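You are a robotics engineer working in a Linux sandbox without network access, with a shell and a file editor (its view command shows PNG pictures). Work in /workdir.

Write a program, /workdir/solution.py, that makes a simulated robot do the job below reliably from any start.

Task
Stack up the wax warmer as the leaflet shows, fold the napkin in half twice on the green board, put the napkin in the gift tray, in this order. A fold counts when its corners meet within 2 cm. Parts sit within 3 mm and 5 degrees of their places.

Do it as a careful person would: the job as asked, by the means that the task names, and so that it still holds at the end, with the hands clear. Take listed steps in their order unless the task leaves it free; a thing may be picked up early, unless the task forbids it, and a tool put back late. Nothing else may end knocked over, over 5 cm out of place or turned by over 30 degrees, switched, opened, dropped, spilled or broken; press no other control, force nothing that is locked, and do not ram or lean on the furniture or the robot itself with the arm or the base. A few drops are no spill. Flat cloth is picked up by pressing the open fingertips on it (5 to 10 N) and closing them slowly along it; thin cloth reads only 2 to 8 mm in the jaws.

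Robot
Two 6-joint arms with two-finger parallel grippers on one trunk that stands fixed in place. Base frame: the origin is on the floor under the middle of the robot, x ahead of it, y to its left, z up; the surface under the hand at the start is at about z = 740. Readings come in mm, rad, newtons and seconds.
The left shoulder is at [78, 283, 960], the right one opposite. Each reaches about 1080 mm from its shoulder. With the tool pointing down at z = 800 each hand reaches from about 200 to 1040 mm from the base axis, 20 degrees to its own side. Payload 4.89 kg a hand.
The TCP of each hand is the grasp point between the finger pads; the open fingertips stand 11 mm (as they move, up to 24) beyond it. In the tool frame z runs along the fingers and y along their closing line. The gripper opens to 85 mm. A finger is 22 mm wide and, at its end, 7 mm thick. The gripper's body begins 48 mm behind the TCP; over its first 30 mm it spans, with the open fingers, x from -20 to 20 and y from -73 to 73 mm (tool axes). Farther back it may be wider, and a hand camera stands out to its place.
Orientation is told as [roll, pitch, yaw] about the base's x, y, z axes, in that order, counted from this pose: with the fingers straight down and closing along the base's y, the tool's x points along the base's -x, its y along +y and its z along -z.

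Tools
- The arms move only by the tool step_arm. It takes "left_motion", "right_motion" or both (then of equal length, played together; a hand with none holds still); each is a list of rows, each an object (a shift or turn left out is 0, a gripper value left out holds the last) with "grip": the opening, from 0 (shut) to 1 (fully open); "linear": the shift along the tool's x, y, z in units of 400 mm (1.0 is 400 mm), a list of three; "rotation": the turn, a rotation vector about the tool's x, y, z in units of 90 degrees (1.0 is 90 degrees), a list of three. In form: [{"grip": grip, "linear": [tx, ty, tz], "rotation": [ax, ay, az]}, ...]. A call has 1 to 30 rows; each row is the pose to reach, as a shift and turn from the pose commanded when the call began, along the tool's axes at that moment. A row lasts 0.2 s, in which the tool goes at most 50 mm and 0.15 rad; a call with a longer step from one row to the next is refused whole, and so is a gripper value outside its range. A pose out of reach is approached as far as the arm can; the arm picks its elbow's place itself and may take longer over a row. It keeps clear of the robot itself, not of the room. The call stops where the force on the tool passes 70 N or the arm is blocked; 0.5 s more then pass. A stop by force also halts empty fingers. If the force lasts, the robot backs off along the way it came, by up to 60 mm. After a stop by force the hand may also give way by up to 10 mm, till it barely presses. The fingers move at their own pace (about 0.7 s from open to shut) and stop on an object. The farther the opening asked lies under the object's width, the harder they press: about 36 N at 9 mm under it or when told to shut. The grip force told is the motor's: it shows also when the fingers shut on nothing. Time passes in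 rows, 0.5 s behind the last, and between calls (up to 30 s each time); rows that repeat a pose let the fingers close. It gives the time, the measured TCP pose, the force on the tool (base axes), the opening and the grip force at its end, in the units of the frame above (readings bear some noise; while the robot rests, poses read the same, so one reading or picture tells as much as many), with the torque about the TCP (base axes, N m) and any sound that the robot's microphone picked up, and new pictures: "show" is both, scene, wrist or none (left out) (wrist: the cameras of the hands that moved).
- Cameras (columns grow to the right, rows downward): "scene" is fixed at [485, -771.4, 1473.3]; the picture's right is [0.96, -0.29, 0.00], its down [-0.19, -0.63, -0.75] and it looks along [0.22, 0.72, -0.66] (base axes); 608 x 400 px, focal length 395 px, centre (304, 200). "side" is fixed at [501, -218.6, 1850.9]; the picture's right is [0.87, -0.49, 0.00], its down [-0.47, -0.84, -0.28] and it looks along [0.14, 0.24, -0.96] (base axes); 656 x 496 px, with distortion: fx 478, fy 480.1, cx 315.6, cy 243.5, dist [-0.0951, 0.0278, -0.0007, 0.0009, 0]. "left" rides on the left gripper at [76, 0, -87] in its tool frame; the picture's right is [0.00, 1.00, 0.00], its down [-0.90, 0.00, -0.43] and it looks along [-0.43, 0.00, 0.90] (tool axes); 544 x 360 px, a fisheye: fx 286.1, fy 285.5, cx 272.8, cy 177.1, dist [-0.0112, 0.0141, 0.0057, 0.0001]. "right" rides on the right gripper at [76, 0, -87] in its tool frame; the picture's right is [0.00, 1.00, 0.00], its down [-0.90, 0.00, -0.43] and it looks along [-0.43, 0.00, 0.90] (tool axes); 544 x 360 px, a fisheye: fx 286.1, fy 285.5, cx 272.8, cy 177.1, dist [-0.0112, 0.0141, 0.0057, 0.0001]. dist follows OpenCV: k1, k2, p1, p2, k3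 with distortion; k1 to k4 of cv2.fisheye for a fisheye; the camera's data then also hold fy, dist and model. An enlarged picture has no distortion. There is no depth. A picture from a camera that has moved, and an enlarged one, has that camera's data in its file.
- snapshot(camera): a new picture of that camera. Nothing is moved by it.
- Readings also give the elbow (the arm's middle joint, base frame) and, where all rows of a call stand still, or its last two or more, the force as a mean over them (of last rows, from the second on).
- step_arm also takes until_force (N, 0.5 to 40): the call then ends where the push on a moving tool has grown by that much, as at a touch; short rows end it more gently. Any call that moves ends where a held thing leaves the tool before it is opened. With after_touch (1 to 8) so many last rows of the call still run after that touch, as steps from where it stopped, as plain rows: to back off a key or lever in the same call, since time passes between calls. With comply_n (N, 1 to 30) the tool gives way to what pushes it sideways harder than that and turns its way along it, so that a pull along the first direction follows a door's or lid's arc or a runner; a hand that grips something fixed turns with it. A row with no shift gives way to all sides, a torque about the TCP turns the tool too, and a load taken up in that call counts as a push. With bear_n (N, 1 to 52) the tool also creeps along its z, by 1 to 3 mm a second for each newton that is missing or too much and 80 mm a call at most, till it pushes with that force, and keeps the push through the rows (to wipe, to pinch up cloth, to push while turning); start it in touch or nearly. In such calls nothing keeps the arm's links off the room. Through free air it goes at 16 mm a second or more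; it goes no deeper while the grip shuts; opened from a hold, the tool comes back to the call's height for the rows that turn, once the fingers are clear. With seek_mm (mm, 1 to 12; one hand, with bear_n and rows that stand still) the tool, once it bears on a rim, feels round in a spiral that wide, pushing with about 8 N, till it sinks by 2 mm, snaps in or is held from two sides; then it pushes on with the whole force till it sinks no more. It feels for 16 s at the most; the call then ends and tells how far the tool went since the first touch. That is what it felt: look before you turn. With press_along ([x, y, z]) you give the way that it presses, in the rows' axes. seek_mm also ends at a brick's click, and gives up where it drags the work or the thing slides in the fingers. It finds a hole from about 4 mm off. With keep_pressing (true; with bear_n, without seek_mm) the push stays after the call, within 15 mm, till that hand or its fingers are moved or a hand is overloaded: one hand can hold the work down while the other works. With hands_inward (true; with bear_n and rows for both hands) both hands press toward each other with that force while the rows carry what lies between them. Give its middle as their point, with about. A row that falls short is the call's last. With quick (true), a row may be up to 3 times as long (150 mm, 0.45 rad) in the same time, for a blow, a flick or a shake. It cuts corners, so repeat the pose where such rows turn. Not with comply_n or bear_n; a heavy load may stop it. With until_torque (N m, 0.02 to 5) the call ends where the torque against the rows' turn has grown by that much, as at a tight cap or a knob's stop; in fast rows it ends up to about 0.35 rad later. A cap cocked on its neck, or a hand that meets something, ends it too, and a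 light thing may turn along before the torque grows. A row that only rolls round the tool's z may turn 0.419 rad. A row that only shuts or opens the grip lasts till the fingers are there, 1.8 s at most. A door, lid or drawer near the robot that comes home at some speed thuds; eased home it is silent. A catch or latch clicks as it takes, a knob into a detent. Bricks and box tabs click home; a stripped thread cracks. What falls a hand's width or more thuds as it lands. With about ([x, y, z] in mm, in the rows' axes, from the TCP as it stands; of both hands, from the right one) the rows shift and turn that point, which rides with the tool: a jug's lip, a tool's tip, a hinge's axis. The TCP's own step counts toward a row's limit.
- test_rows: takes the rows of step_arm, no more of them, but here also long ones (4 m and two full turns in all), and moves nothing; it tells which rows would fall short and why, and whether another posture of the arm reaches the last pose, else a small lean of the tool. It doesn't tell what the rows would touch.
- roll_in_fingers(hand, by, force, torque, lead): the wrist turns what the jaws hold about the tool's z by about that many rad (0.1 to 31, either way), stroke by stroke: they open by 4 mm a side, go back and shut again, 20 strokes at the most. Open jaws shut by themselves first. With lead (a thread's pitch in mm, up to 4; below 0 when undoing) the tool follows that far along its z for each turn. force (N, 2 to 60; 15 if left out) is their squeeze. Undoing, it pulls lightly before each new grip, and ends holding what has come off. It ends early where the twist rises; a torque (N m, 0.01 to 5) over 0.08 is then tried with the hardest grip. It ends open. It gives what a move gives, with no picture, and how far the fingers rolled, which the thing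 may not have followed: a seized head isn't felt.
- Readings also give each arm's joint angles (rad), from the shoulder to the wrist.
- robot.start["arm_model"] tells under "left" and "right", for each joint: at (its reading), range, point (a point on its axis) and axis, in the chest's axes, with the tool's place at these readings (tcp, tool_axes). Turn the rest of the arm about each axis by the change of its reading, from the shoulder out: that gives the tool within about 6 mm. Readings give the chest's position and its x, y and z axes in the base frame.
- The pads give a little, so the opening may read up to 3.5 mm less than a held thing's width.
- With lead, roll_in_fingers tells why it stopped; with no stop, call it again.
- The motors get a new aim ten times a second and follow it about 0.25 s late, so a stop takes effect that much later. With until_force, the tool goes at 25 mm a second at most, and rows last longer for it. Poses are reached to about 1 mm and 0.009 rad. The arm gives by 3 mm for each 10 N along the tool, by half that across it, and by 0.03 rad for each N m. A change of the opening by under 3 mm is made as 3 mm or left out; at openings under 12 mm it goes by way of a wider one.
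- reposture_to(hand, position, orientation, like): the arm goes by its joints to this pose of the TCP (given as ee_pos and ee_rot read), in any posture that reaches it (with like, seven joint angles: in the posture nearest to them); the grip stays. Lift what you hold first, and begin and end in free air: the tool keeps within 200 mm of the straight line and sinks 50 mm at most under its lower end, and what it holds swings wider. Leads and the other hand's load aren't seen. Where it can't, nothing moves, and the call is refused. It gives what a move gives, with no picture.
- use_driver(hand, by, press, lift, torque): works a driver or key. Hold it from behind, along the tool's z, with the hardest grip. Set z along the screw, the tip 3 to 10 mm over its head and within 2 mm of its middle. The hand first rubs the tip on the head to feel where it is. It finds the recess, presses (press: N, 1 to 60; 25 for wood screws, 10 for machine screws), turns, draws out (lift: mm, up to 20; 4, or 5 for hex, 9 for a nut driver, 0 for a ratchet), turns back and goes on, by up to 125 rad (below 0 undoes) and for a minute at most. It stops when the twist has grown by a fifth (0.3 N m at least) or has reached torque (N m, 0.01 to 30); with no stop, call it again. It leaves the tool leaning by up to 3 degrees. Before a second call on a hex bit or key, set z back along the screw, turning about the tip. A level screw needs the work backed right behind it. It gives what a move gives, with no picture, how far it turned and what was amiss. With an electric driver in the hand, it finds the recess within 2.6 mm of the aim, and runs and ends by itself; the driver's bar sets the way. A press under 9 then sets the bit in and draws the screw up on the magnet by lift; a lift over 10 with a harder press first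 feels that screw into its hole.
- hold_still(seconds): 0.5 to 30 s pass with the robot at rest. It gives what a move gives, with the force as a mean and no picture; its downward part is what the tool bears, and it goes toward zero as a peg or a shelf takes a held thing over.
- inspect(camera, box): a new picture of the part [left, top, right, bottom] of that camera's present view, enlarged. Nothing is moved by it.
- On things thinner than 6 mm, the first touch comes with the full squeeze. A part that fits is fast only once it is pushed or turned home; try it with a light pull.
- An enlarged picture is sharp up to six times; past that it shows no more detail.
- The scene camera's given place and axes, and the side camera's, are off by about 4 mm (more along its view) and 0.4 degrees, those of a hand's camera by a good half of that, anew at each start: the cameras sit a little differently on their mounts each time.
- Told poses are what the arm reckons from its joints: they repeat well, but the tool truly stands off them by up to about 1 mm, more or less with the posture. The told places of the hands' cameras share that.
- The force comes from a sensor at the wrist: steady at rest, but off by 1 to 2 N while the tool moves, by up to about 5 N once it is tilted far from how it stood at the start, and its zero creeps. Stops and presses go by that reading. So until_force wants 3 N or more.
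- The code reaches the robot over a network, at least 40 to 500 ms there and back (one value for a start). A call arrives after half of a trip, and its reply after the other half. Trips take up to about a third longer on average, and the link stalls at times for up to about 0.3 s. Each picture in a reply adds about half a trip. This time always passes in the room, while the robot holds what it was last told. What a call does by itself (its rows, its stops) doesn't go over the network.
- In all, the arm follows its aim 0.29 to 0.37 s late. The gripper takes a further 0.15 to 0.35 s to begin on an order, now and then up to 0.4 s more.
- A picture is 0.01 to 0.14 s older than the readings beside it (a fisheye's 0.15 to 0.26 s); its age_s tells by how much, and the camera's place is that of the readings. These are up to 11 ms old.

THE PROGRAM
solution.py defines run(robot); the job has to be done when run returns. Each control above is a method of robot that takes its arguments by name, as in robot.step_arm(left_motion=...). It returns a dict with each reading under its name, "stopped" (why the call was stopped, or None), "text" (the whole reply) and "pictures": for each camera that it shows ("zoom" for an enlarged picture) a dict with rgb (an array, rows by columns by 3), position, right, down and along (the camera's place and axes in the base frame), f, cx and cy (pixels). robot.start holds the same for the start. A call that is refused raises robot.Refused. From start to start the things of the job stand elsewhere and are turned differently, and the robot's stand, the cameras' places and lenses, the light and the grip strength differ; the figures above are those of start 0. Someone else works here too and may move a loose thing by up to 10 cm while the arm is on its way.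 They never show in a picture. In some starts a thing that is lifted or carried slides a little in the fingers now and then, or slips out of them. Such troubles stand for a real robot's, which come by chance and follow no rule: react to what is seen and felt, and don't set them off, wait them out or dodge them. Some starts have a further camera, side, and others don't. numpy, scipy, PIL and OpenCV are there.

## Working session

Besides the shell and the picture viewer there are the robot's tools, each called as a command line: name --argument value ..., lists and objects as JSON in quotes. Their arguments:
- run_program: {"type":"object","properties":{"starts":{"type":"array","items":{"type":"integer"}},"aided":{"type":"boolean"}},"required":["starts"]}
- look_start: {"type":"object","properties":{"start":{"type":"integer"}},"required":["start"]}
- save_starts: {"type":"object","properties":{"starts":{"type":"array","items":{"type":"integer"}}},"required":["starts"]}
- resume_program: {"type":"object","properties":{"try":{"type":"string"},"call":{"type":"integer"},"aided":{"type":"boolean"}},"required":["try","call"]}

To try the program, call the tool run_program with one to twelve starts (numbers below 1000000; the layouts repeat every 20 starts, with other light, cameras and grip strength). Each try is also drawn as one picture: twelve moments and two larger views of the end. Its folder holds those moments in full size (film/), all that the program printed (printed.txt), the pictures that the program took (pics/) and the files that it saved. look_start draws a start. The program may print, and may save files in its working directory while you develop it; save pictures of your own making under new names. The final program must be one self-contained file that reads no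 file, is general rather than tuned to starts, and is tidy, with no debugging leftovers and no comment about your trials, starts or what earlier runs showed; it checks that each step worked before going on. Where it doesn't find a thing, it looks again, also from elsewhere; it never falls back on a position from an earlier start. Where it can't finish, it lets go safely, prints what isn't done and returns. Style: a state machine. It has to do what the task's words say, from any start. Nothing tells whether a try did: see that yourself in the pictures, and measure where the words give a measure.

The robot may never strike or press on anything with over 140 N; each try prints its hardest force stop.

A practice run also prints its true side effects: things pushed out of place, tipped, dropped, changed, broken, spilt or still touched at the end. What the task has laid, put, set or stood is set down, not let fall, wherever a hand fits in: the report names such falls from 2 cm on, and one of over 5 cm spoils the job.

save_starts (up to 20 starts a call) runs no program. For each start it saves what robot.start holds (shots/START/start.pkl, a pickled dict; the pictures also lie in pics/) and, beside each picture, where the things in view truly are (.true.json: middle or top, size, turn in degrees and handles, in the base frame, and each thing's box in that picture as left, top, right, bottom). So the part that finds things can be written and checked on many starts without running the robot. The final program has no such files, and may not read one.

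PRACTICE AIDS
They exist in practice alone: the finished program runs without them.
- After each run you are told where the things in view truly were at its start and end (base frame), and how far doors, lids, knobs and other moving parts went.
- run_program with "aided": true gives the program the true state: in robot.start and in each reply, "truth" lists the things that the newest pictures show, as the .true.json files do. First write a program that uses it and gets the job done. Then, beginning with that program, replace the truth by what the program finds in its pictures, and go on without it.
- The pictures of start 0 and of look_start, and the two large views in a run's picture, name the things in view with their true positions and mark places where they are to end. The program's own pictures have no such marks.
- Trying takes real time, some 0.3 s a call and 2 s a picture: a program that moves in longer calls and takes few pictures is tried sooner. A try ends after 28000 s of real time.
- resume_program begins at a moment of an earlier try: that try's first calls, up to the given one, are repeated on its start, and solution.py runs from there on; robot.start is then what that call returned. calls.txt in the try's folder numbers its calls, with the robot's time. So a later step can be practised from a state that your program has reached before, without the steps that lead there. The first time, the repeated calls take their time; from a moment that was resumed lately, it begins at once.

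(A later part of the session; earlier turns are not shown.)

```bash
cd /workdir; cat exp14.py; cat dev.py
```

```text
def feel_board(s):
    rig=s.rig; out=[]
    for x in (s.board[0]-120,s.board[0],s.board[0]+70):
        p=at((x,s.board[1]-165),s.board[2])
        rig.travel({'right':(tips_at(p+UP*8,down()),down(),0)},s.table+70); rig.settle()
        z=rig.feel('right',16); out.append((int(x),round(z-s.board[2],2),round(rig.push('right'),1))); rig.shift(['right'],UP*40)
    log('LAY feel',*out)
def strokes(s,S=None,dz=2):
    rig,napkin=s.rig,s.shape; axes=down(napkin.yaw); floor=s.board[2]
    meeting = at(napkin.centre + napkin.ahead * napkin.edge(napkin.centre, napkin.ahead, (-40, -30)) - napkin.left * napkin.edge(napkin.centre, -napkin.left, (30, 40)), floor)
    rig.travel({'right': (tips_at(meeting + UP * 110, axes), axes, 0)}, s.safe_level)
    for stroke in S or s.STROKES:
        start, end = (meeting + napkin.ahead * x + napkin.left * y for x, y in stroke)
        way = np.linspace(start + UP * 35, end + UP * dz, 12)
        rig.go({'right': (tips_at(way[0], axes), axes, 0)}, dwell=1); f0=rig.push('right')
        rig.follow({'right': [(tips_at(point, axes), axes, None) for point in (*way, way[-1], way[-1])]})
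        e=rig.tcp('right')-tips_at(way[-1],axes); f=rig.push('right')-f0
        rig.shift(['right'], UP * 45, step=9); cs(s,'e%s F%.1f'%(_f(e),f))
    rig.grip(['right'], WIDE)
def from_strip(name,k=1):
    f=sorted(glob.glob('/workdir/runs/%s_start%d/state*.pkl'%(name,startno())),key=lambda f:int(f.split('state')[1][:-4]))[k]
    Job.withdraw=lambda s:None; resume(f,'see_napkin')
def loop_view(s):
    rig,n=s.rig,s.shape; p=at(n.corner(-1,-1),s.board[2]+4)
    rig.travel({'left':(at(p+(-105,15,0),s.table+48),down(0,62),WIDE)},s.safe_level); rig.look('left'); rig.zoom('left',p+(20,25,0),55)
    rig.travel(s.parked('left'),s.safe_level)
    p=at(n.centre-n.left*73,s.board[2]+4); ax=turn(AHEAD,55)@down(90)
    rig.travel({'right':(at(p+(0,-120,0),s.table+70),ax,WIDE)},s.safe_level); rig.look('right'); rig.zoom('right',p,95)
    rig.travel(s.parked('right'),s.safe_level)
def nxt(V):
    i=int(open('/workdir/counter.txt').read()); open('/workdir/counter.txt','w').write(str(i+1)); v=V[i%len(V)]; globals().update(v); log('VAR 0',str(v).replace(' ','')); return v
def fold_only(name,k=1,stroke=True):
    f=sorted(glob.glob('/workdir/runs/%s_start%d/state*.pkl'%(name,startno())),key=lambda f:int(f.split('state')[1][:-4]))[k]
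    def to_tray(s): log('LAY',*[l.split()[3] for l in open('log.txt') if 'outline napkin' in l][1:])
    Job.to_tray=to_tray; Job.withdraw=lambda s:None; resume(f,'see_napkin')
    _lc=Job.let_cloth_go; _dr=Job.draw
    def dr(s,ways):
        e0=[s.rig.tcp(h) for h in ways]; _dr(s,ways); log('LAY e',*[s.rig.tcp(h)-ways[h][-1][0] for h in ways],'Fx',*[s.rig.readings[h+'_wrist_force'][0] for h in ways],'g',*[s.rig.gap(h) for h in ways])
    Job.draw=dr
def lay_log(s):
    def absc(tag):
        s.rig.call('snapshot',camera='scene'); C=np.array(G['truth']['napkin']['own_corners'],float)[G['order']]
        p=s.rig.tcp('left')+s.rig.axes('left')[:,2]*24; I=lambda v:'(%d,%d,%d)'%tuple(np.round(v))
        log('LAY',tag,'y%d h%d'%(p[1],p[2]-745),''.join(I(c-at(p,745)) for c in C))
    def draw(ways):
        n=len(next(iter(ways.values()))); absc('s')
        for a in range(0,n,3):
            s.rig.follow({h:w[a:a+3] for h,w in ways.items()}); absc('')
    s.draw=draw; s.second_fold(); cs(s,'laid')
def scoop2(s,xo=0,push=38,opening=30,roll=50,ask=7,hold=None,pic=True,adv=0):
    rig,n=s.rig,s.shape; axes=turn(n.ahead,roll)@down(n.yaw)
    fold=at(n.centre-n.left*n.edge(n.centre+n.ahead*xo,-n.left,(-10,0,10))+n.ahead*xo,s.board[2])
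    outside=fold+n.left*(opening/2*math.cos(math.radians(roll))-16)
    if hold:
        p=at(fold+n.left*hold,s.board[2]+4); ax=turn(n.ahead,-15)@down(n.yaw+90)
        rig.travel({'left':(tips_at(p+UP*7,ax,50),ax,50)},s.safe_level); s.press(['left'],5)
    rig.travel({'right':(tips_at(outside+UP*8,axes,opening),axes,opening)},s.table+70); rig.settle()
    rig.shift(['right'],-UP*14,step=3,until_force=3); rig.settle(); rig.shift(['right'],UP*.6,dwell=1)
    rig.shift(['right'],n.left*push,step=5,dwell=2)
    if pic and not hold: watch(s,42)
    gaps=[g for g in closing(opening) if g>ask]+[ask]*4
    rig.follow({'right':[(rig.tcp('right')+n.left*adv*(opening-g)/(opening-ask),axes,g) for g in gaps]})
    if hold: rig.shift(['left'],UP*50,step=15); rig.travel(s.parked('left'),s.safe_level)
    if pic: watch(s,42)
    cs(s,'%s g%.1f'%((xo,push,opening,roll,ask,hold),rig.gap('right')))
    rig.grip(['right'],opening); rig.shift(['right'],-n.left*35+UP*3,step=8); rig.shift(['right'],UP*60)
    rig.travel(s.parked('left'),s.safe_level)
    rig.shift(['right'],UP*0); reshape(s)
def sc(**k): return lambda s:scoop2(s,**k)
# dev harness: logging and recording around the program
import os,re,pickle,time,traceback
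_lf=open('log.txt','w')
def _f(x):
    if isinstance(x,np.ndarray): return '('+','.join('%.1f'%v for v in x.ravel())+')'
    if isinstance(x,(float,np.floating)): return '%.2f'%x
    return str(x)
def log(*a): print(*map(_f,a),file=_lf,flush=True)
def startno():
    m=re.search(r'start(\d+)',os.getcwd()); return int(m.group(1)) if m else -1
TN={FOOT:'warmer foot',CUP:'tealight cup',TEALIGHT:'tealight',SLEEVE:'warmer sleeve',COLLAR:'copper collar',DISH:'melting dish',TART:'wax tart',DOME:'pierced dome'}
G=dict(truth={},state='',D=[],calls=0,job=None,order=None)
_call=Rig.call
def _c(s,tool,**k):
    r=_call(s,tool,**k); G['calls']+=1
    for t in r.get('truth',[]):
        if 'top' in t or 'top' not in G['truth'].get(t['name'],{}): G['truth'][t['name']]=t
    if r.get('stopped') and 'as much as' not in r['stopped'] and not G['state'].startswith('turn'): log('   STOP',r['stopped'][:150])
    return r
Rig.call=_c
_follow=Rig.follow
def _fo(s,ways,**k):
    r=_follow(s,ways,**k)
    if r and 'short of its' in r: log('   SHORT',*[x for h in ways for x in (h,s.tcp(h),ways[h][-1][0])])
    return r
Rig.follow=_fo
_view=Rig.view
def _v(s,hand,pic):
    P=dict(pic); P['rgb']=cv2.imencode('.png',P['rgb'])[1]; c=s.cameras[hand]
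    G['D'].append(dict(tag=G['state'],pic=P,pose=(s.tcp(hand),s.axes(hand)),gap=s.gap(hand),cam=(c.mount,c.table_colour),truth=dict(G['truth']),hand=hand))
    return _view(s,hand,pic)
Rig.view=_v
_fit=fit_part
def fit_part(view,part,guess,span=6.,rise=0.,**k):
    p,q=_fit(view,part,guess,span,rise,**k); t=G['truth'].get(TN[part])
    log('   fit',part.name,span,rise,p,'d',p-guess,'q',q,*(('err',p-t['centre']+UP*part.height/2,t['tilt']) if t else ())); return p,q
_ps=part_scores
def part_scores(views,part,grid,step):
    s=_ps(views,part,grid,step); G['sc'].setdefault(part,[]).append((s.copy(),grid)); return s
_fp=find_parts
def find_parts(views,wanted,*a,**k):
    G['sc']={}; r=_fp(views,wanted,*a,**k); out=[]
    for p in wanted:
        s,grid=map(np.array,zip(*G['sc'][p])); far=np.linalg.norm((grid-r[p])[...,:2],axis=-1)>14 if p in r else 1
        out+=[p.name,r[p].astype(int).tolist() if p in r else None,'%.2f/%.2f'%((s*~far).max() if p in r else 0,(s*far).max())]
    log('   found',*out); return r
_sm=solve_mount
def solve_mount(v,f):
    r=_sm(v,f); log('   mount',r[0][:3],np.degrees(r[0][3:]),r[1],r[2]); return r
_ol=FlatMap.outline
def _o(s,*k,**kw):
    r=_ol(s,*k,**kw); log('   outline',*k,*((r.centre,r.size,r.yaw) if r else ('none',))); return r
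FlatMap.outline=_o
def rel(tag):
    t=G['truth'].get('napkin')
    if not t: return
    C=np.array(t['own_corners'],float)
    if G['order'] is None:
        fi=sorted(np.argsort(C[:,0])[2:],key=lambda i:-C[i,1]); ni=sorted(np.argsort(C[:,0])[:2],key=lambda i:-C[i,1]); G['order']=[fi[0],ni[0],fi[1],ni[1]]
    C=(C[G['order']]@np.eye(3))[:,:2]; D=np.linalg.norm(C[:,None]-C[None],axis=2); I=lambda v:str(tuple(int(round(x)) for x in v)).replace(' ','')
    if D.max()<100: log('REL',tag,*[I(c-C[0]) for c in C[1:]],'max',int(round(D.max())),'@%d'%C[0,1])
    elif D[0,1]<100: log('F1',I(C[1]-C[0]),I(C[3]-C[2]))
_pinch=Job.pinch
def _p(s,spots,*a,**k):
    r=_pinch(s,spots,*a,**k); log('GAP',*([s.rig.gap(h) for h in spots] if r else ['fail'])); return r
Job.pinch=_p
Job.facing=-90
if hasattr(Job,'scoop'):
    _scoop=Job.scoop
    def _sc(s):
        r=_scoop(s); log('GAP',s.rig.gap('right'))
        if G['truth']: s.rig.call('snapshot',camera='right'); rel('x')
        return r
    Job.scoop=_sc
def _wrap(name):
    f=getattr(Job,name)
    def g(s):
        G['job']=s; part=STACK[len(s.stack)].name if len(s.stack)<len(STACK) else ''
        G['state']=(name+' '+part).strip(); log(G['state'],'#%d'%s.attempt,'t%.0f'%s.rig.readings['clock'],'c%d'%G['calls'])
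        if name in SAVE_AT: pickle.dump(dict(job={k:v for k,v in s.__dict__.items() if k in('board','napkin','spread','table','foot','done','smoothed','facing')},tray=s.tray and s.tray.points,cams={h:c.__dict__ for h,c in s.rig.cameras.items()},order=G['order']),open('state%d.pkl'%G['calls'],'wb'))
        if name=='lower': log('   held',s.held,'at',s.held_place()-s.over_stack())
        r=f(s)
        if name=='lower' : log('   LAND',part,s.seated,s.landings,G.get('high'))
        if name=='check' and len(s.stack)>1: p=list(s.stack)[-1]; log('   ON',p.name,s.stack[p],*([np.subtract(G['truth'][TN[p]]['centre'],G['truth'][TN[FOOT]]['centre']),G['truth'][TN[p]]['tilt']] if G['truth'] else []))
        if name in('see_napkin','check_tray'): rel(name[:3])
        return r
    g.__name__=name; setattr(Job,name,g)
_hold=Job.holding
def _h(s):
    if s.held is not None: G['high']=round(s.held_place()[2]-s.table-s.part.seat,1)
    r=_hold(s)
    if not r: log('   NOT HOLDING',s.rig.gap('left'),s.rig.tcp('left'),'home',s.home,'foot',s.foot,'t',s.rig.readings['clock'],{k:G['truth'].get(TN[s.part],{}).get(k) for k in('centre','tilt')})
    return r
Job.holding=_h
SAVE_AT=('see_napkin','check_tray')
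for _n in 'find_foot calibrate survey find_fallen set_aside aim grasp carry align lower check find_board find_tray see_napkin first_fold smooth_strip second_fold smooth_on_board turn_to_tray even_corner to_tray check_tray'.split():
    if hasattr(Job,_n): _wrap(_n)
_run=run
def run(robot):
    try: _run(robot)
    except Exception: log('Error',traceback.format_exc()); raise
    finally:
        log('END',G['job'] and G['job'].done,G['job'] and G['job'].rig.readings['clock'],'cpu',time.process_time()); pickle.dump(G['D'],open('data.pkl','wb'))
def cloth_only():
    def survey(s):
        s.stack=dict.fromkeys(STACK,np.zeros(3)); s.done.append(STEPS[0]); return s.find_board
    Job.survey=survey
def stack_only():
    def find_board(s): return None
    Job.find_board=find_board

def resume(path,first='see_napkin'):
    S=pickle.load(open(path,'rb')); _init=Job.__init__
    def init(s,robot):
        _init(s,robot); s.__dict__.update(S['job']); s.stack=dict.fromkeys(STACK,np.zeros(3))
        s.tray=Outline(S['tray']); G['order']=S['order']; G['calls']=1000
        for h,c in S['cams'].items(): s.rig.cameras[h].__dict__.update(c)
    Job.__init__=lambda s,r:(init(s,r),setattr(s,'smoothed',s.smoothed if isinstance(s.smoothed,set) else set()))[0]
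    def find_foot(s): return getattr(s,first)
    Job.find_foot=find_foot
```

```bash
cd /workdir; cat src/a_base.py src/b_view.py src/c_parts.py src/d_flat.py
```

```text
"""Stack the wax warmer, fold the napkin twice on the board and lay it in the gift tray.

Lengths are in mm, angles in degrees, and places in the robot's base frame.
"""
import itertools
import math
from collections import Counter
from dataclasses import dataclass

import cv2
import numpy as np
from scipy.ndimage import maximum_filter1d
from scipy.optimize import least_squares
from scipy.spatial.transform import Rotation

STEPS = ['stack the wax warmer', 'fold the napkin twice', 'put the napkin in the gift tray']

AHEAD, LEFT, UP = np.eye(3)
HANDS = ('left', 'right')
SIDE = {'left': 1, 'right': -1}
SHOULDER = {hand: np.array([60., 420. * SIDE[hand], 960.]) for hand in HANDS}   # where the upper arm swings
TABLE = 740.0                     # nominal height; the true one is felt
WIDE = 85.0                       # full opening of a gripper


@dataclass(frozen=True)
class Part:
    """A round part of the warmer. Heights count from its underside."""
    name: str
    radius: float
    height: float
    seat: float                   # its underside over the table, once it is stacked
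    width: float                  # where the jaws take it
    hold: float                   # height of the fingertips in that grasp
    rims: tuple                   # edges that show from above as (radius, height), plainest first
    skirts: tuple                 # edges that show only on the camera's side
    face: tuple                   # band that shows its colour: inner radius, outer radius
    colour: tuple                 # against the table, see View.colours


FOOT = Part('foot', 46, 20, 0, 92, 0, ((46, 19), (29.5, 19)), (), (0, 42), (.31, -.23, -.95))
CUP = Part('tealight cup', 21.5, 18, 9, 43, 12, ((21.5, 18),), ((21.25, 0),), (0, 19), (.32, -1.08, -1.0))
TEALIGHT = Part('tealight', 19, 32, 13, 38, 16, ((19, 24),), ((19, 1),), (4, 16), (-.02, .02, .27))
SLEEVE = Part('sleeve', 29, 70, 14, 58, 42, ((29, 69), (25, 69)), ((29, 1),), (24, 28), (-.31, .06, -.5))
COLLAR = Part('collar', 29, 19, 77, 58, 9, ((29, 18), (25, 18)), ((29, 6.5),), (22, 28), (.35, -.30, -.7))
DISH = Part('dish', 29, 20, 89, 58, 10, ((29, 19), (26, 20)), ((29, 6),), (0, 27), (0, .03, .14))
TART = Part('wax tart', 17, 16, 101, 34, 9, ((16.6, 15),), ((14, 0),), (0, 14), (.45, .21, -.05))
DOME = Part('dome', 32, 41, 102, 17.5, 26, ((31.75, 8.5), (9, 38)), ((31.75, 0),), (0, 27), (-.44, .08, -.47))
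STACK = (FOOT, CUP, TEALIGHT, SLEEVE, COLLAR, DISH, TART, DOME)
PLAINEST_FIRST = (FOOT, DOME, SLEEVE, TART, CUP, COLLAR, TEALIGHT, DISH)

NAPKIN_COLOUR = (.13, .29, -.15)
BOARD_COLOUR = (-.27, -.15, -.58)
TRAY_COLOUR = (.17, -.29, -.07)


class GiveUp(Exception):
    """The job cannot be carried on."""


# ---------------------------------------------------------------- geometry

def length(v):
    return float(np.linalg.norm(v))


def unit(v):
    return np.asarray(v, float) / length(v)


def at(xy, z):
    return np.array([xy[0], xy[1], z], float)


def apart(a, b):
    """Distance as seen from above."""
    return math.hypot(a[0] - b[0], a[1] - b[1])


def resample(points, marks, count):
    """So many points on a line through others, evenly spaced by the marks of these."""
    return np.array([np.interp(np.linspace(0, marks[-1], count), marks, column) for column in np.transpose(points)]).T


def turn(axis, degrees):
    return Rotation.from_rotvec(unit(axis) * math.radians(degrees)).as_matrix()


def tool_axes(roll_pitch_yaw):
    return Rotation.from_euler('xyz', roll_pitch_yaw).as_matrix() @ np.diag([-1., 1., -1.])


def down(yaw=0., lean=0.):
    """Tool axes with the fingers down; with lean they point that much forward."""
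    return tool_axes(np.radians([0, -lean, yaw]))


def heading(direction):
    return math.degrees(math.atan2(direction[1], direction[0]))


def tip_length(gap):
    """How far the fingertips stand beyond the TCP."""
    return float(np.interp(gap, [0, 17, 33, 42, 58, 70, 85], [24, 24, 23, 22, 19.5, 16.5, 11]))


def closing(opening):
    """Openings, row by row, with which the jaws shut slowly on cloth."""
    return [*np.arange(opening - 4, 11, -4), 6, 0, 0, 0]


def tips_at(point, axes, gap=0.):
    """The TCP that has the fingertips over a point, their lowest edge at its height."""
    edge = 11 * abs(axes[2, 0]) + (7 + gap / 2) * abs(axes[2, 1])
    return point - axes[:, 2] * tip_length(gap) + UP * edge


def in_reach(hand, point, axes):
    """Whether upper arm and forearm span the way to the wrist, with some to spare."""
    wrist = point - axes[:, 2] * 242 - SHOULDER[hand]
    bearing = math.atan2(wrist[1], wrist[0]) + math.asin(SIDE[hand] * 134 / max(134, length(wrist[:2])))
    across = np.array([-math.sin(bearing), math.cos(bearing), 0])
    return length(wrist - across * (wrist @ across) - 100 * unit(np.cross(axes[:, 2], across))) < 803


def leaned_to_reach(hand, point, axes):
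    """The axes, with the fingers leaning away from the shoulder as far as it takes to get there."""
    hinge = np.cross(point - SHOULDER[hand], UP)
    choices = [turn(hinge, lean) @ axes for lean in range(0, 45, 5)]
    return next((choice for choice in choices if in_reach(hand, point, choice)), choices[-1])


def hand_points(gap):
    """Outermost points of fingers, links and camera, in the tool's axes."""
    tip, half = tip_length(gap), gap / 2
    outline = [(11, half, tip), (11, half + 7, tip), (0, half + 7, tip), (11, half + 12, tip - 20),
               (13, half + 20, tip - 36), (15, half + 28, -25), (20, 73, -48), (20, 30, -48)]
    points = [(i * x, j * y, z) for x, y, z in outline for i in (-1, 1) for j in (-1, 1)]
    return np.array(points + list(itertools.product((45, 70, 98), (-24, 0, 24), (-66,))))


def clearance(points, obstacles):
    """Least distance of points from upright cylinders, each given as (place, radius, top)."""
    return min((np.maximum(np.linalg.norm((points - place)[:, :2], axis=1) - radius, points[:, 2] - top).min()
                for place, radius, top in obstacles), default=math.inf)


def lift_needed(points, obstacles):
    """For each set of points, how far it has to rise to pass well clear of such cylinders."""
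    return np.max([np.where(np.linalg.norm((points - place)[..., :2], axis=-1) < radius + 12,
                            top + 12 - points[..., 2], 0).max(-1) for place, radius, top in obstacles], axis=0)


# ---------------------------------------------------------------- pictures

class Camera:
    """What is learnt about a hand's camera while the job runs."""

    def __init__(self):
        self.mount = np.zeros(6)
        self.table_colour = np.zeros(3)

    def learn_table(self, views, patch):
        """Take the colour of the bare table from points that mostly lie on it."""
        self.table_colour = np.zeros(3)
        seen = np.vstack([colours[shows] for colours, shows in (view.colours(patch) for view in views)])
        if not len(seen):
            raise GiveUp('the table does not show in the pictures')
        guess = np.median(seen[seen[:, 2] >= np.percentile(seen[:, 2], 40)], axis=0)
        for _ in range(4):
            guess = np.average(seen, axis=0, weights=likeness(seen, guess, (.06, .06, .3)) + 1e-9)
        self.table_colour = guess


class View:
    """A picture from a hand's camera, with the pose of that hand."""

    def __init__(self, picture, tcp, tool, gap, camera):
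        self.picture, self.tcp, self.tool, self.gap, self.camera = picture, tcp, tool, gap, camera
        self.focal = np.array([picture['f'], picture.get('fy', picture['f'])])
        self.middle = np.array([picture['cx'], picture['cy']])
        self.fisheye = picture['dist'] if picture.get('model') == 'fisheye' else None
        self.remount(camera.mount)
        self.free = self._beside_fingers()
        self._slopes = {}

    def remount(self, mount):
        """Correct the camera's told place by a shift and a turn in the tool's axes."""
        told = np.array([self.picture[key] for key in ('right', 'down', 'along')]).T
        self.eye = np.array(self.picture['position']) + self.tool @ mount[:3]
        self.axes = Rotation.from_rotvec(self.tool @ mount[3:]).as_matrix() @ told

    def project(self, points):
        d = (np.asarray(points) - self.eye) @ self.axes
        if self.fisheye is None:
            return self.middle + self.focal * d[..., :2] / np.maximum(d[..., 2:], 1e-3)
        r = np.hypot(d[..., 0], d[..., 1]) + 1e-9
        angle = np.arctan2(r, d[..., 2])
        bend = np.polyval([*self.fisheye[3::-1], 1], np.minimum(angle, 1.4) ** 2)
        return self.middle + self.focal * d[..., :2] * (angle * bend / r)[..., None]

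    def _beside_fingers(self):
        free = np.ones(self.picture['rgb'].shape[:2], np.uint8)
        tip, half = tip_length(self.gap), self.gap / 2
        pad = [(13, half - 2, tip + 2), (13, half + 9, tip + 2), (13, half - 2, tip - 38), (14, half + 18, tip - 36)]
        links = [(16, half, tip - 36), (17, half + 24, tip - 36), (21, 8, -48), (21, 75, -48)]
        for side, piece in itertools.product((-1, 1), (pad, links)):
            corners = np.array([(s * x, side * y, z) for x, y, z in piece for s in (-1, 1)])
            pixels = np.clip(self.project(self.tcp + corners @ self.tool.T), -9999, 9999)
            cv2.fillConvexPoly(free, cv2.convexHull(pixels.astype(np.int32)), 0)
        free[:2] = free[-2:] = free[:, :2] = free[:, -2:] = 0
        return free

    @staticmethod
    def sample(image, pixels):
        grid = pixels.reshape(-1, pixels.shape[-2], 2).astype(np.float32)
        values = cv2.remap(image, grid, None, cv2.INTER_LINEAR)
        return values.reshape(pixels.shape[:-1] + image.shape[2:])

    def colours(self, points):
        """Colours against the table's (log of red/green, blue/green, brightness), and which points show."""
        pixels = self.project(points)
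        red, green, blue = np.moveaxis(np.log(self.sample(self.picture['rgb'], pixels) + np.float32(8)), -1, 0)
        colours = np.stack([red - green, blue - green, (red + green + blue) / 3], -1)
        return colours - np.float32(self.camera.table_colour), self.sample(self.free, pixels) > 0

    def edges(self, points, tangents, blur):
        """How plainly (0 to 1) an edge runs along each tangent, and which points show."""
        if blur not in self._slopes:
            smooth = cv2.GaussianBlur(np.log(self.picture['rgb'].astype(np.float32) + 20), (0, 0), blur)
            self._slopes[blur] = [cv2.Sobel(smooth, -1, i, 1 - i, scale=blur / 8) for i in (1, 0)]
        pixels = self.project(points)
        t = self.project(points + tangents * .5) - pixels
        t /= np.linalg.norm(t, axis=-1, keepdims=True) + 1e-9
        du, dv = (self.sample(slope, pixels) for slope in self._slopes[blur])
        across = np.linalg.norm(du * t[..., 1:] - dv * t[..., :1], axis=-1)
        along = np.linalg.norm(du * t[..., :1] + dv * t[..., 1:], axis=-1)
        strength = np.maximum(across - along, 0)
        shows = self.sample(self.free, pixels) > 0
        return shows * strength / (strength + .03), shows


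def plane(centre, half_x, half_y, step):
    """A level grid of points round a centre."""
    x, y = (np.arange(-half, half + 1e-6, step) for half in (half_x, half_y))
    return centre + x[:, None, None] * AHEAD + y[:, None] * LEFT


def likeness(colours, wanted, spread=(.15, .2, .45)):
    return np.exp(-.5 * (((colours - wanted) / spread) ** 2).sum(-1)).astype(np.float32)


# ---------------------------------------------------------------- finding the warmer's parts

ROUND = np.linspace(0, 2 * np.pi, 120, endpoint=False)
SPOKES = np.c_[np.cos(ROUND), np.sin(ROUND), 0 * ROUND]
TANGENTS = np.cross(UP, SPOKES)


def part_scores(views, part, grid, step):
    """For each place of a grid, how well the views show the part's rim and colour standing there."""
    radius, height = part.rims[0]
    reach = int(radius / step) + 4
    x, y = np.mgrid[-reach:reach + 1, -reach:reach + 1] * step
    r, angle = np.hypot(x, y), np.arctan2(y, x)
    rim = np.exp(-.5 * ((r - radius) / 1.6) ** 2)
    arcs = [rim * np.maximum(np.cos(angle - middle) - .8, 0) for middle in ROUND[::15]]
    face = (r >= part.face[0]) & (r <= part.face[1])

    def mean(image, weights, factor=1.):
        return cv2.filter2D(image.astype(np.float32), -1, (weights * factor / weights.sum()).astype(np.float32))

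    total, count = 0., .4
    for view in views:
        colours, shows = view.colours(grid + UP * height)
        smooth = cv2.GaussianBlur(colours, (0, 0), .8)
        dy, dx = (cv2.Sobel(smooth, -1, i, 1 - i, scale=1 / (8 * step)) for i in (1, 0))
        power = (dx * dx + dy * dy).sum(-1) + .01 ** 2
        straight, oblique = (dx * dx - dy * dy).sum(-1) / power, (2 * dx * dy).sum(-1) / power
        pieces = [mean(straight, arc, np.cos(2 * angle)) + mean(oblique, arc, np.sin(2 * angle)) for arc in arcs]
        outline = np.sort(pieces, axis=0)[:4].mean(0)
        colour = np.abs(mean(likeness(colours, part.colour), face)) ** .7
        slant = np.linalg.norm((grid - view.eye)[..., :2], axis=-1) / (view.eye[2] - TABLE)
        weight = (mean(shows, rim) > .9) / (1 + slant ** 4)
        total = total + weight * np.maximum(outline, 0) * colour
        count = count + weight
    return total / count


def find_parts(views, wanted, known, centre, half, lifts=(0,), least=.15):
    """Places of the wanted parts in a square or so much above it, none of them inside a known part."""
    step = 2.
    grids = np.array([plane(centre + UP * lift, half, half, step) for lift in lifts])
    found = {}
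    for part in (p for p in PLAINEST_FIRST if p in wanted):
        scores = np.array([part_scores(views, part, grid, step) for grid in grids])
        for other, place in {**known, **found}.items():
            beside = np.linalg.norm((grids - place)[..., :2], axis=-1)
            scores[(beside < other.radius + part.radius - 8) & (grids[..., 2] < place[2] + other.height / 3)] = 0
        best = np.unravel_index(scores.argmax(), scores.shape)
        if scores[best] > least:
            found[part] = grids[best]
    return found


def fit_part(view, part, guess, span=6., rise=0., near_half=False):
    """The place near a guess where a part's edges lie best on the picture's, and how well (0 to 1).

    With rise, the height is free by that much, too. near_half is for a part with others on it.
    """
    facing = SPOKES @ (view.eye - guess)
    edges = [(ring, facing > (-10 if near_half else -np.inf)) for ring in part.rims]
    edges += [(ring, facing > ring[0]) for ring in part.skirts]
    points = np.vstack([SPOKES[seen] * radius + UP * height for (radius, height), seen in edges])
    tangents = np.vstack([TANGENTS[seen] for _, seen in edges])
    scale = view.focal[0] / length(guess + UP * part.height - view.eye)
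    fine = np.linspace(-1, 1, 5) if rise else np.zeros(1)
    stages = ((span, .75, np.arange(-rise, rise + 1e-6, 1.5), round(max(1.2, scale * .6), 1)),
              (1., .25, fine * 1.2, 1.2), (.21, .07, fine * .3, 1.2))
    place = guess
    for reach, step, lifts, blur in stages:
        offsets = np.arange(-reach, reach + 1e-6, step)
        places = place + np.array(list(itertools.product(offsets, offsets, lifts)))
        strength, shows = view.edges(places[:, None] + points, tangents, blur)
        best = strength.sum(1).argmax()
        place = places[best]
    return place, float(strength[best].sum() / max(shows[best].sum(), len(points) / 3))


def solve_mount(views, foot):
    """The camera's true seat on the hand and the foot's place, from views of the foot from all round."""
    seen = [(fit_part(v, FOOT, foot, 9, 9)[0] - v.eye) @ v.axes for v in views]

    def misses(x):
        for view in views:
            view.remount(x[:6])
        off = [(v.eye + v.axes @ d - at(x[6:], foot[2])) / (.1, .1, .4) for v, d in zip(views, seen)]
        return np.r_[np.ravel(off), x[:3] / 2, x[3:6] / .004]

    result = least_squares(misses, np.r_[np.zeros(6), foot[:2]])
    return result.x[:6], at(result.x[6:], foot[2]), float(np.abs(result.fun[:-6]).max())


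# ---------------------------------------------------------------- finding board, napkin and tray

class Outline:
    """A flat, roughly rectangular thing. Its axes are the ones nearest to ahead and left."""

    def __init__(self, points):
        self.points = points
        angle = cv2.minAreaRect(points[:, :2].astype(np.float32))[2]
        self.yaw = (angle + 45) % 90 - 45
        self.ahead, self.left = (turn(UP, self.yaw) @ axis for axis in (AHEAD, LEFT))
        spans = points @ np.array([self.ahead, self.left]).T
        self.size = np.ptp(spans, axis=0)
        middle = spans.min(0) + self.size / 2
        self.centre = self.ahead * middle[0] + self.left * middle[1] + UP * points[0, 2]

    def corner(self, ahead, left):
        return self.points[(self.points @ (self.ahead * ahead + self.left * left)).argmax()]

    def edge(self, start, direction, lanes=(0,)):
        """How far the outline lies from a point along a direction: the mean over lanes to its sides."""
        along, aside = (self.points - start) @ direction, (self.points - start) @ np.cross(UP, direction)
        off = [np.abs(aside - lane) for lane in lanes]
        return float(np.mean([along[d <= max(2, d.min())].max() for d in off]))

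    def overhang(self, inner):
        """How far another outline sticks out over this one's rectangle."""
        spans = np.abs((inner.points - self.centre) @ np.array([self.ahead, self.left]).T)
        return float((spans - self.size / 2).max())


class FlatMap:
    """Views laid over each other as seen from above, each spot sorted by its colour."""
    KINDS = {'pale': (0, 0, 0), 'napkin': NAPKIN_COLOUR, 'board': BOARD_COLOUR, 'tray': TRAY_COLOUR}

    def __init__(self, views, centre, half, step=1.):
        self.grid, self.step = plane(centre, half, half, step), step
        seen = [view.colours(self.grid) for view in views]
        count = sum(shows.astype(np.float32) for _, shows in seen)
        colours = sum(colours * shows[..., None] for colours, shows in seen) / np.maximum(count, 1)[..., None]
        self.colours = cv2.GaussianBlur(colours, (0, 0), 1)
        scores = np.array([likeness(self.colours, colour, (.12, .12, .6)) for colour in self.KINDS.values()])
        known = (count > 0) & (scores.max(0) > .02)
        pale = (scores.argmax(0) == 0).astype(np.uint8)
        scores[0] *= cv2.morphologyEx(pale, cv2.MORPH_OPEN, self.brush(4))     # two colours blur into a pale seam
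        self.kind = np.where(known, scores.argmax(0), -1)

    def brush(self, width):
        return np.ones((int(width / self.step) | 1,) * 2, np.uint8)

    def mask(self, kind):
        return (self.kind == list(self.KINDS).index(kind)).astype(np.uint8)

    def outline(self, *kinds, least=90.):
        """The largest patch of these kinds, with stripes bridged, if it is no smaller than least squared."""
        mask = cv2.morphologyEx(sum(self.mask(kind) for kind in kinds), cv2.MORPH_OPEN, self.brush(5))
        mask = cv2.morphologyEx(mask, cv2.MORPH_CLOSE, self.brush(17))
        rim = max(cv2.findContours(mask, cv2.RETR_EXTERNAL, cv2.CHAIN_APPROX_NONE)[0], key=cv2.contourArea,
                  default=None)
        if rim is None or cv2.contourArea(rim) * self.step ** 2 < least ** 2:
            return None
        return Outline(self.grid[rim[:, 0, 1], rim[:, 0, 0]])

    def onto_stripe(self, point, across):
        """The point, shifted across onto the napkin's stripe if one runs close by."""
        offsets = self.grid[self.mask('napkin') == 0] - point
        near = (np.abs(offsets @ across) < 22) & (np.abs(offsets @ np.cross(UP, across)) < 4)
        if near.sum() * self.step ** 2 < 20:
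            return point
        return point + across * np.median(offsets[near] @ across)
```

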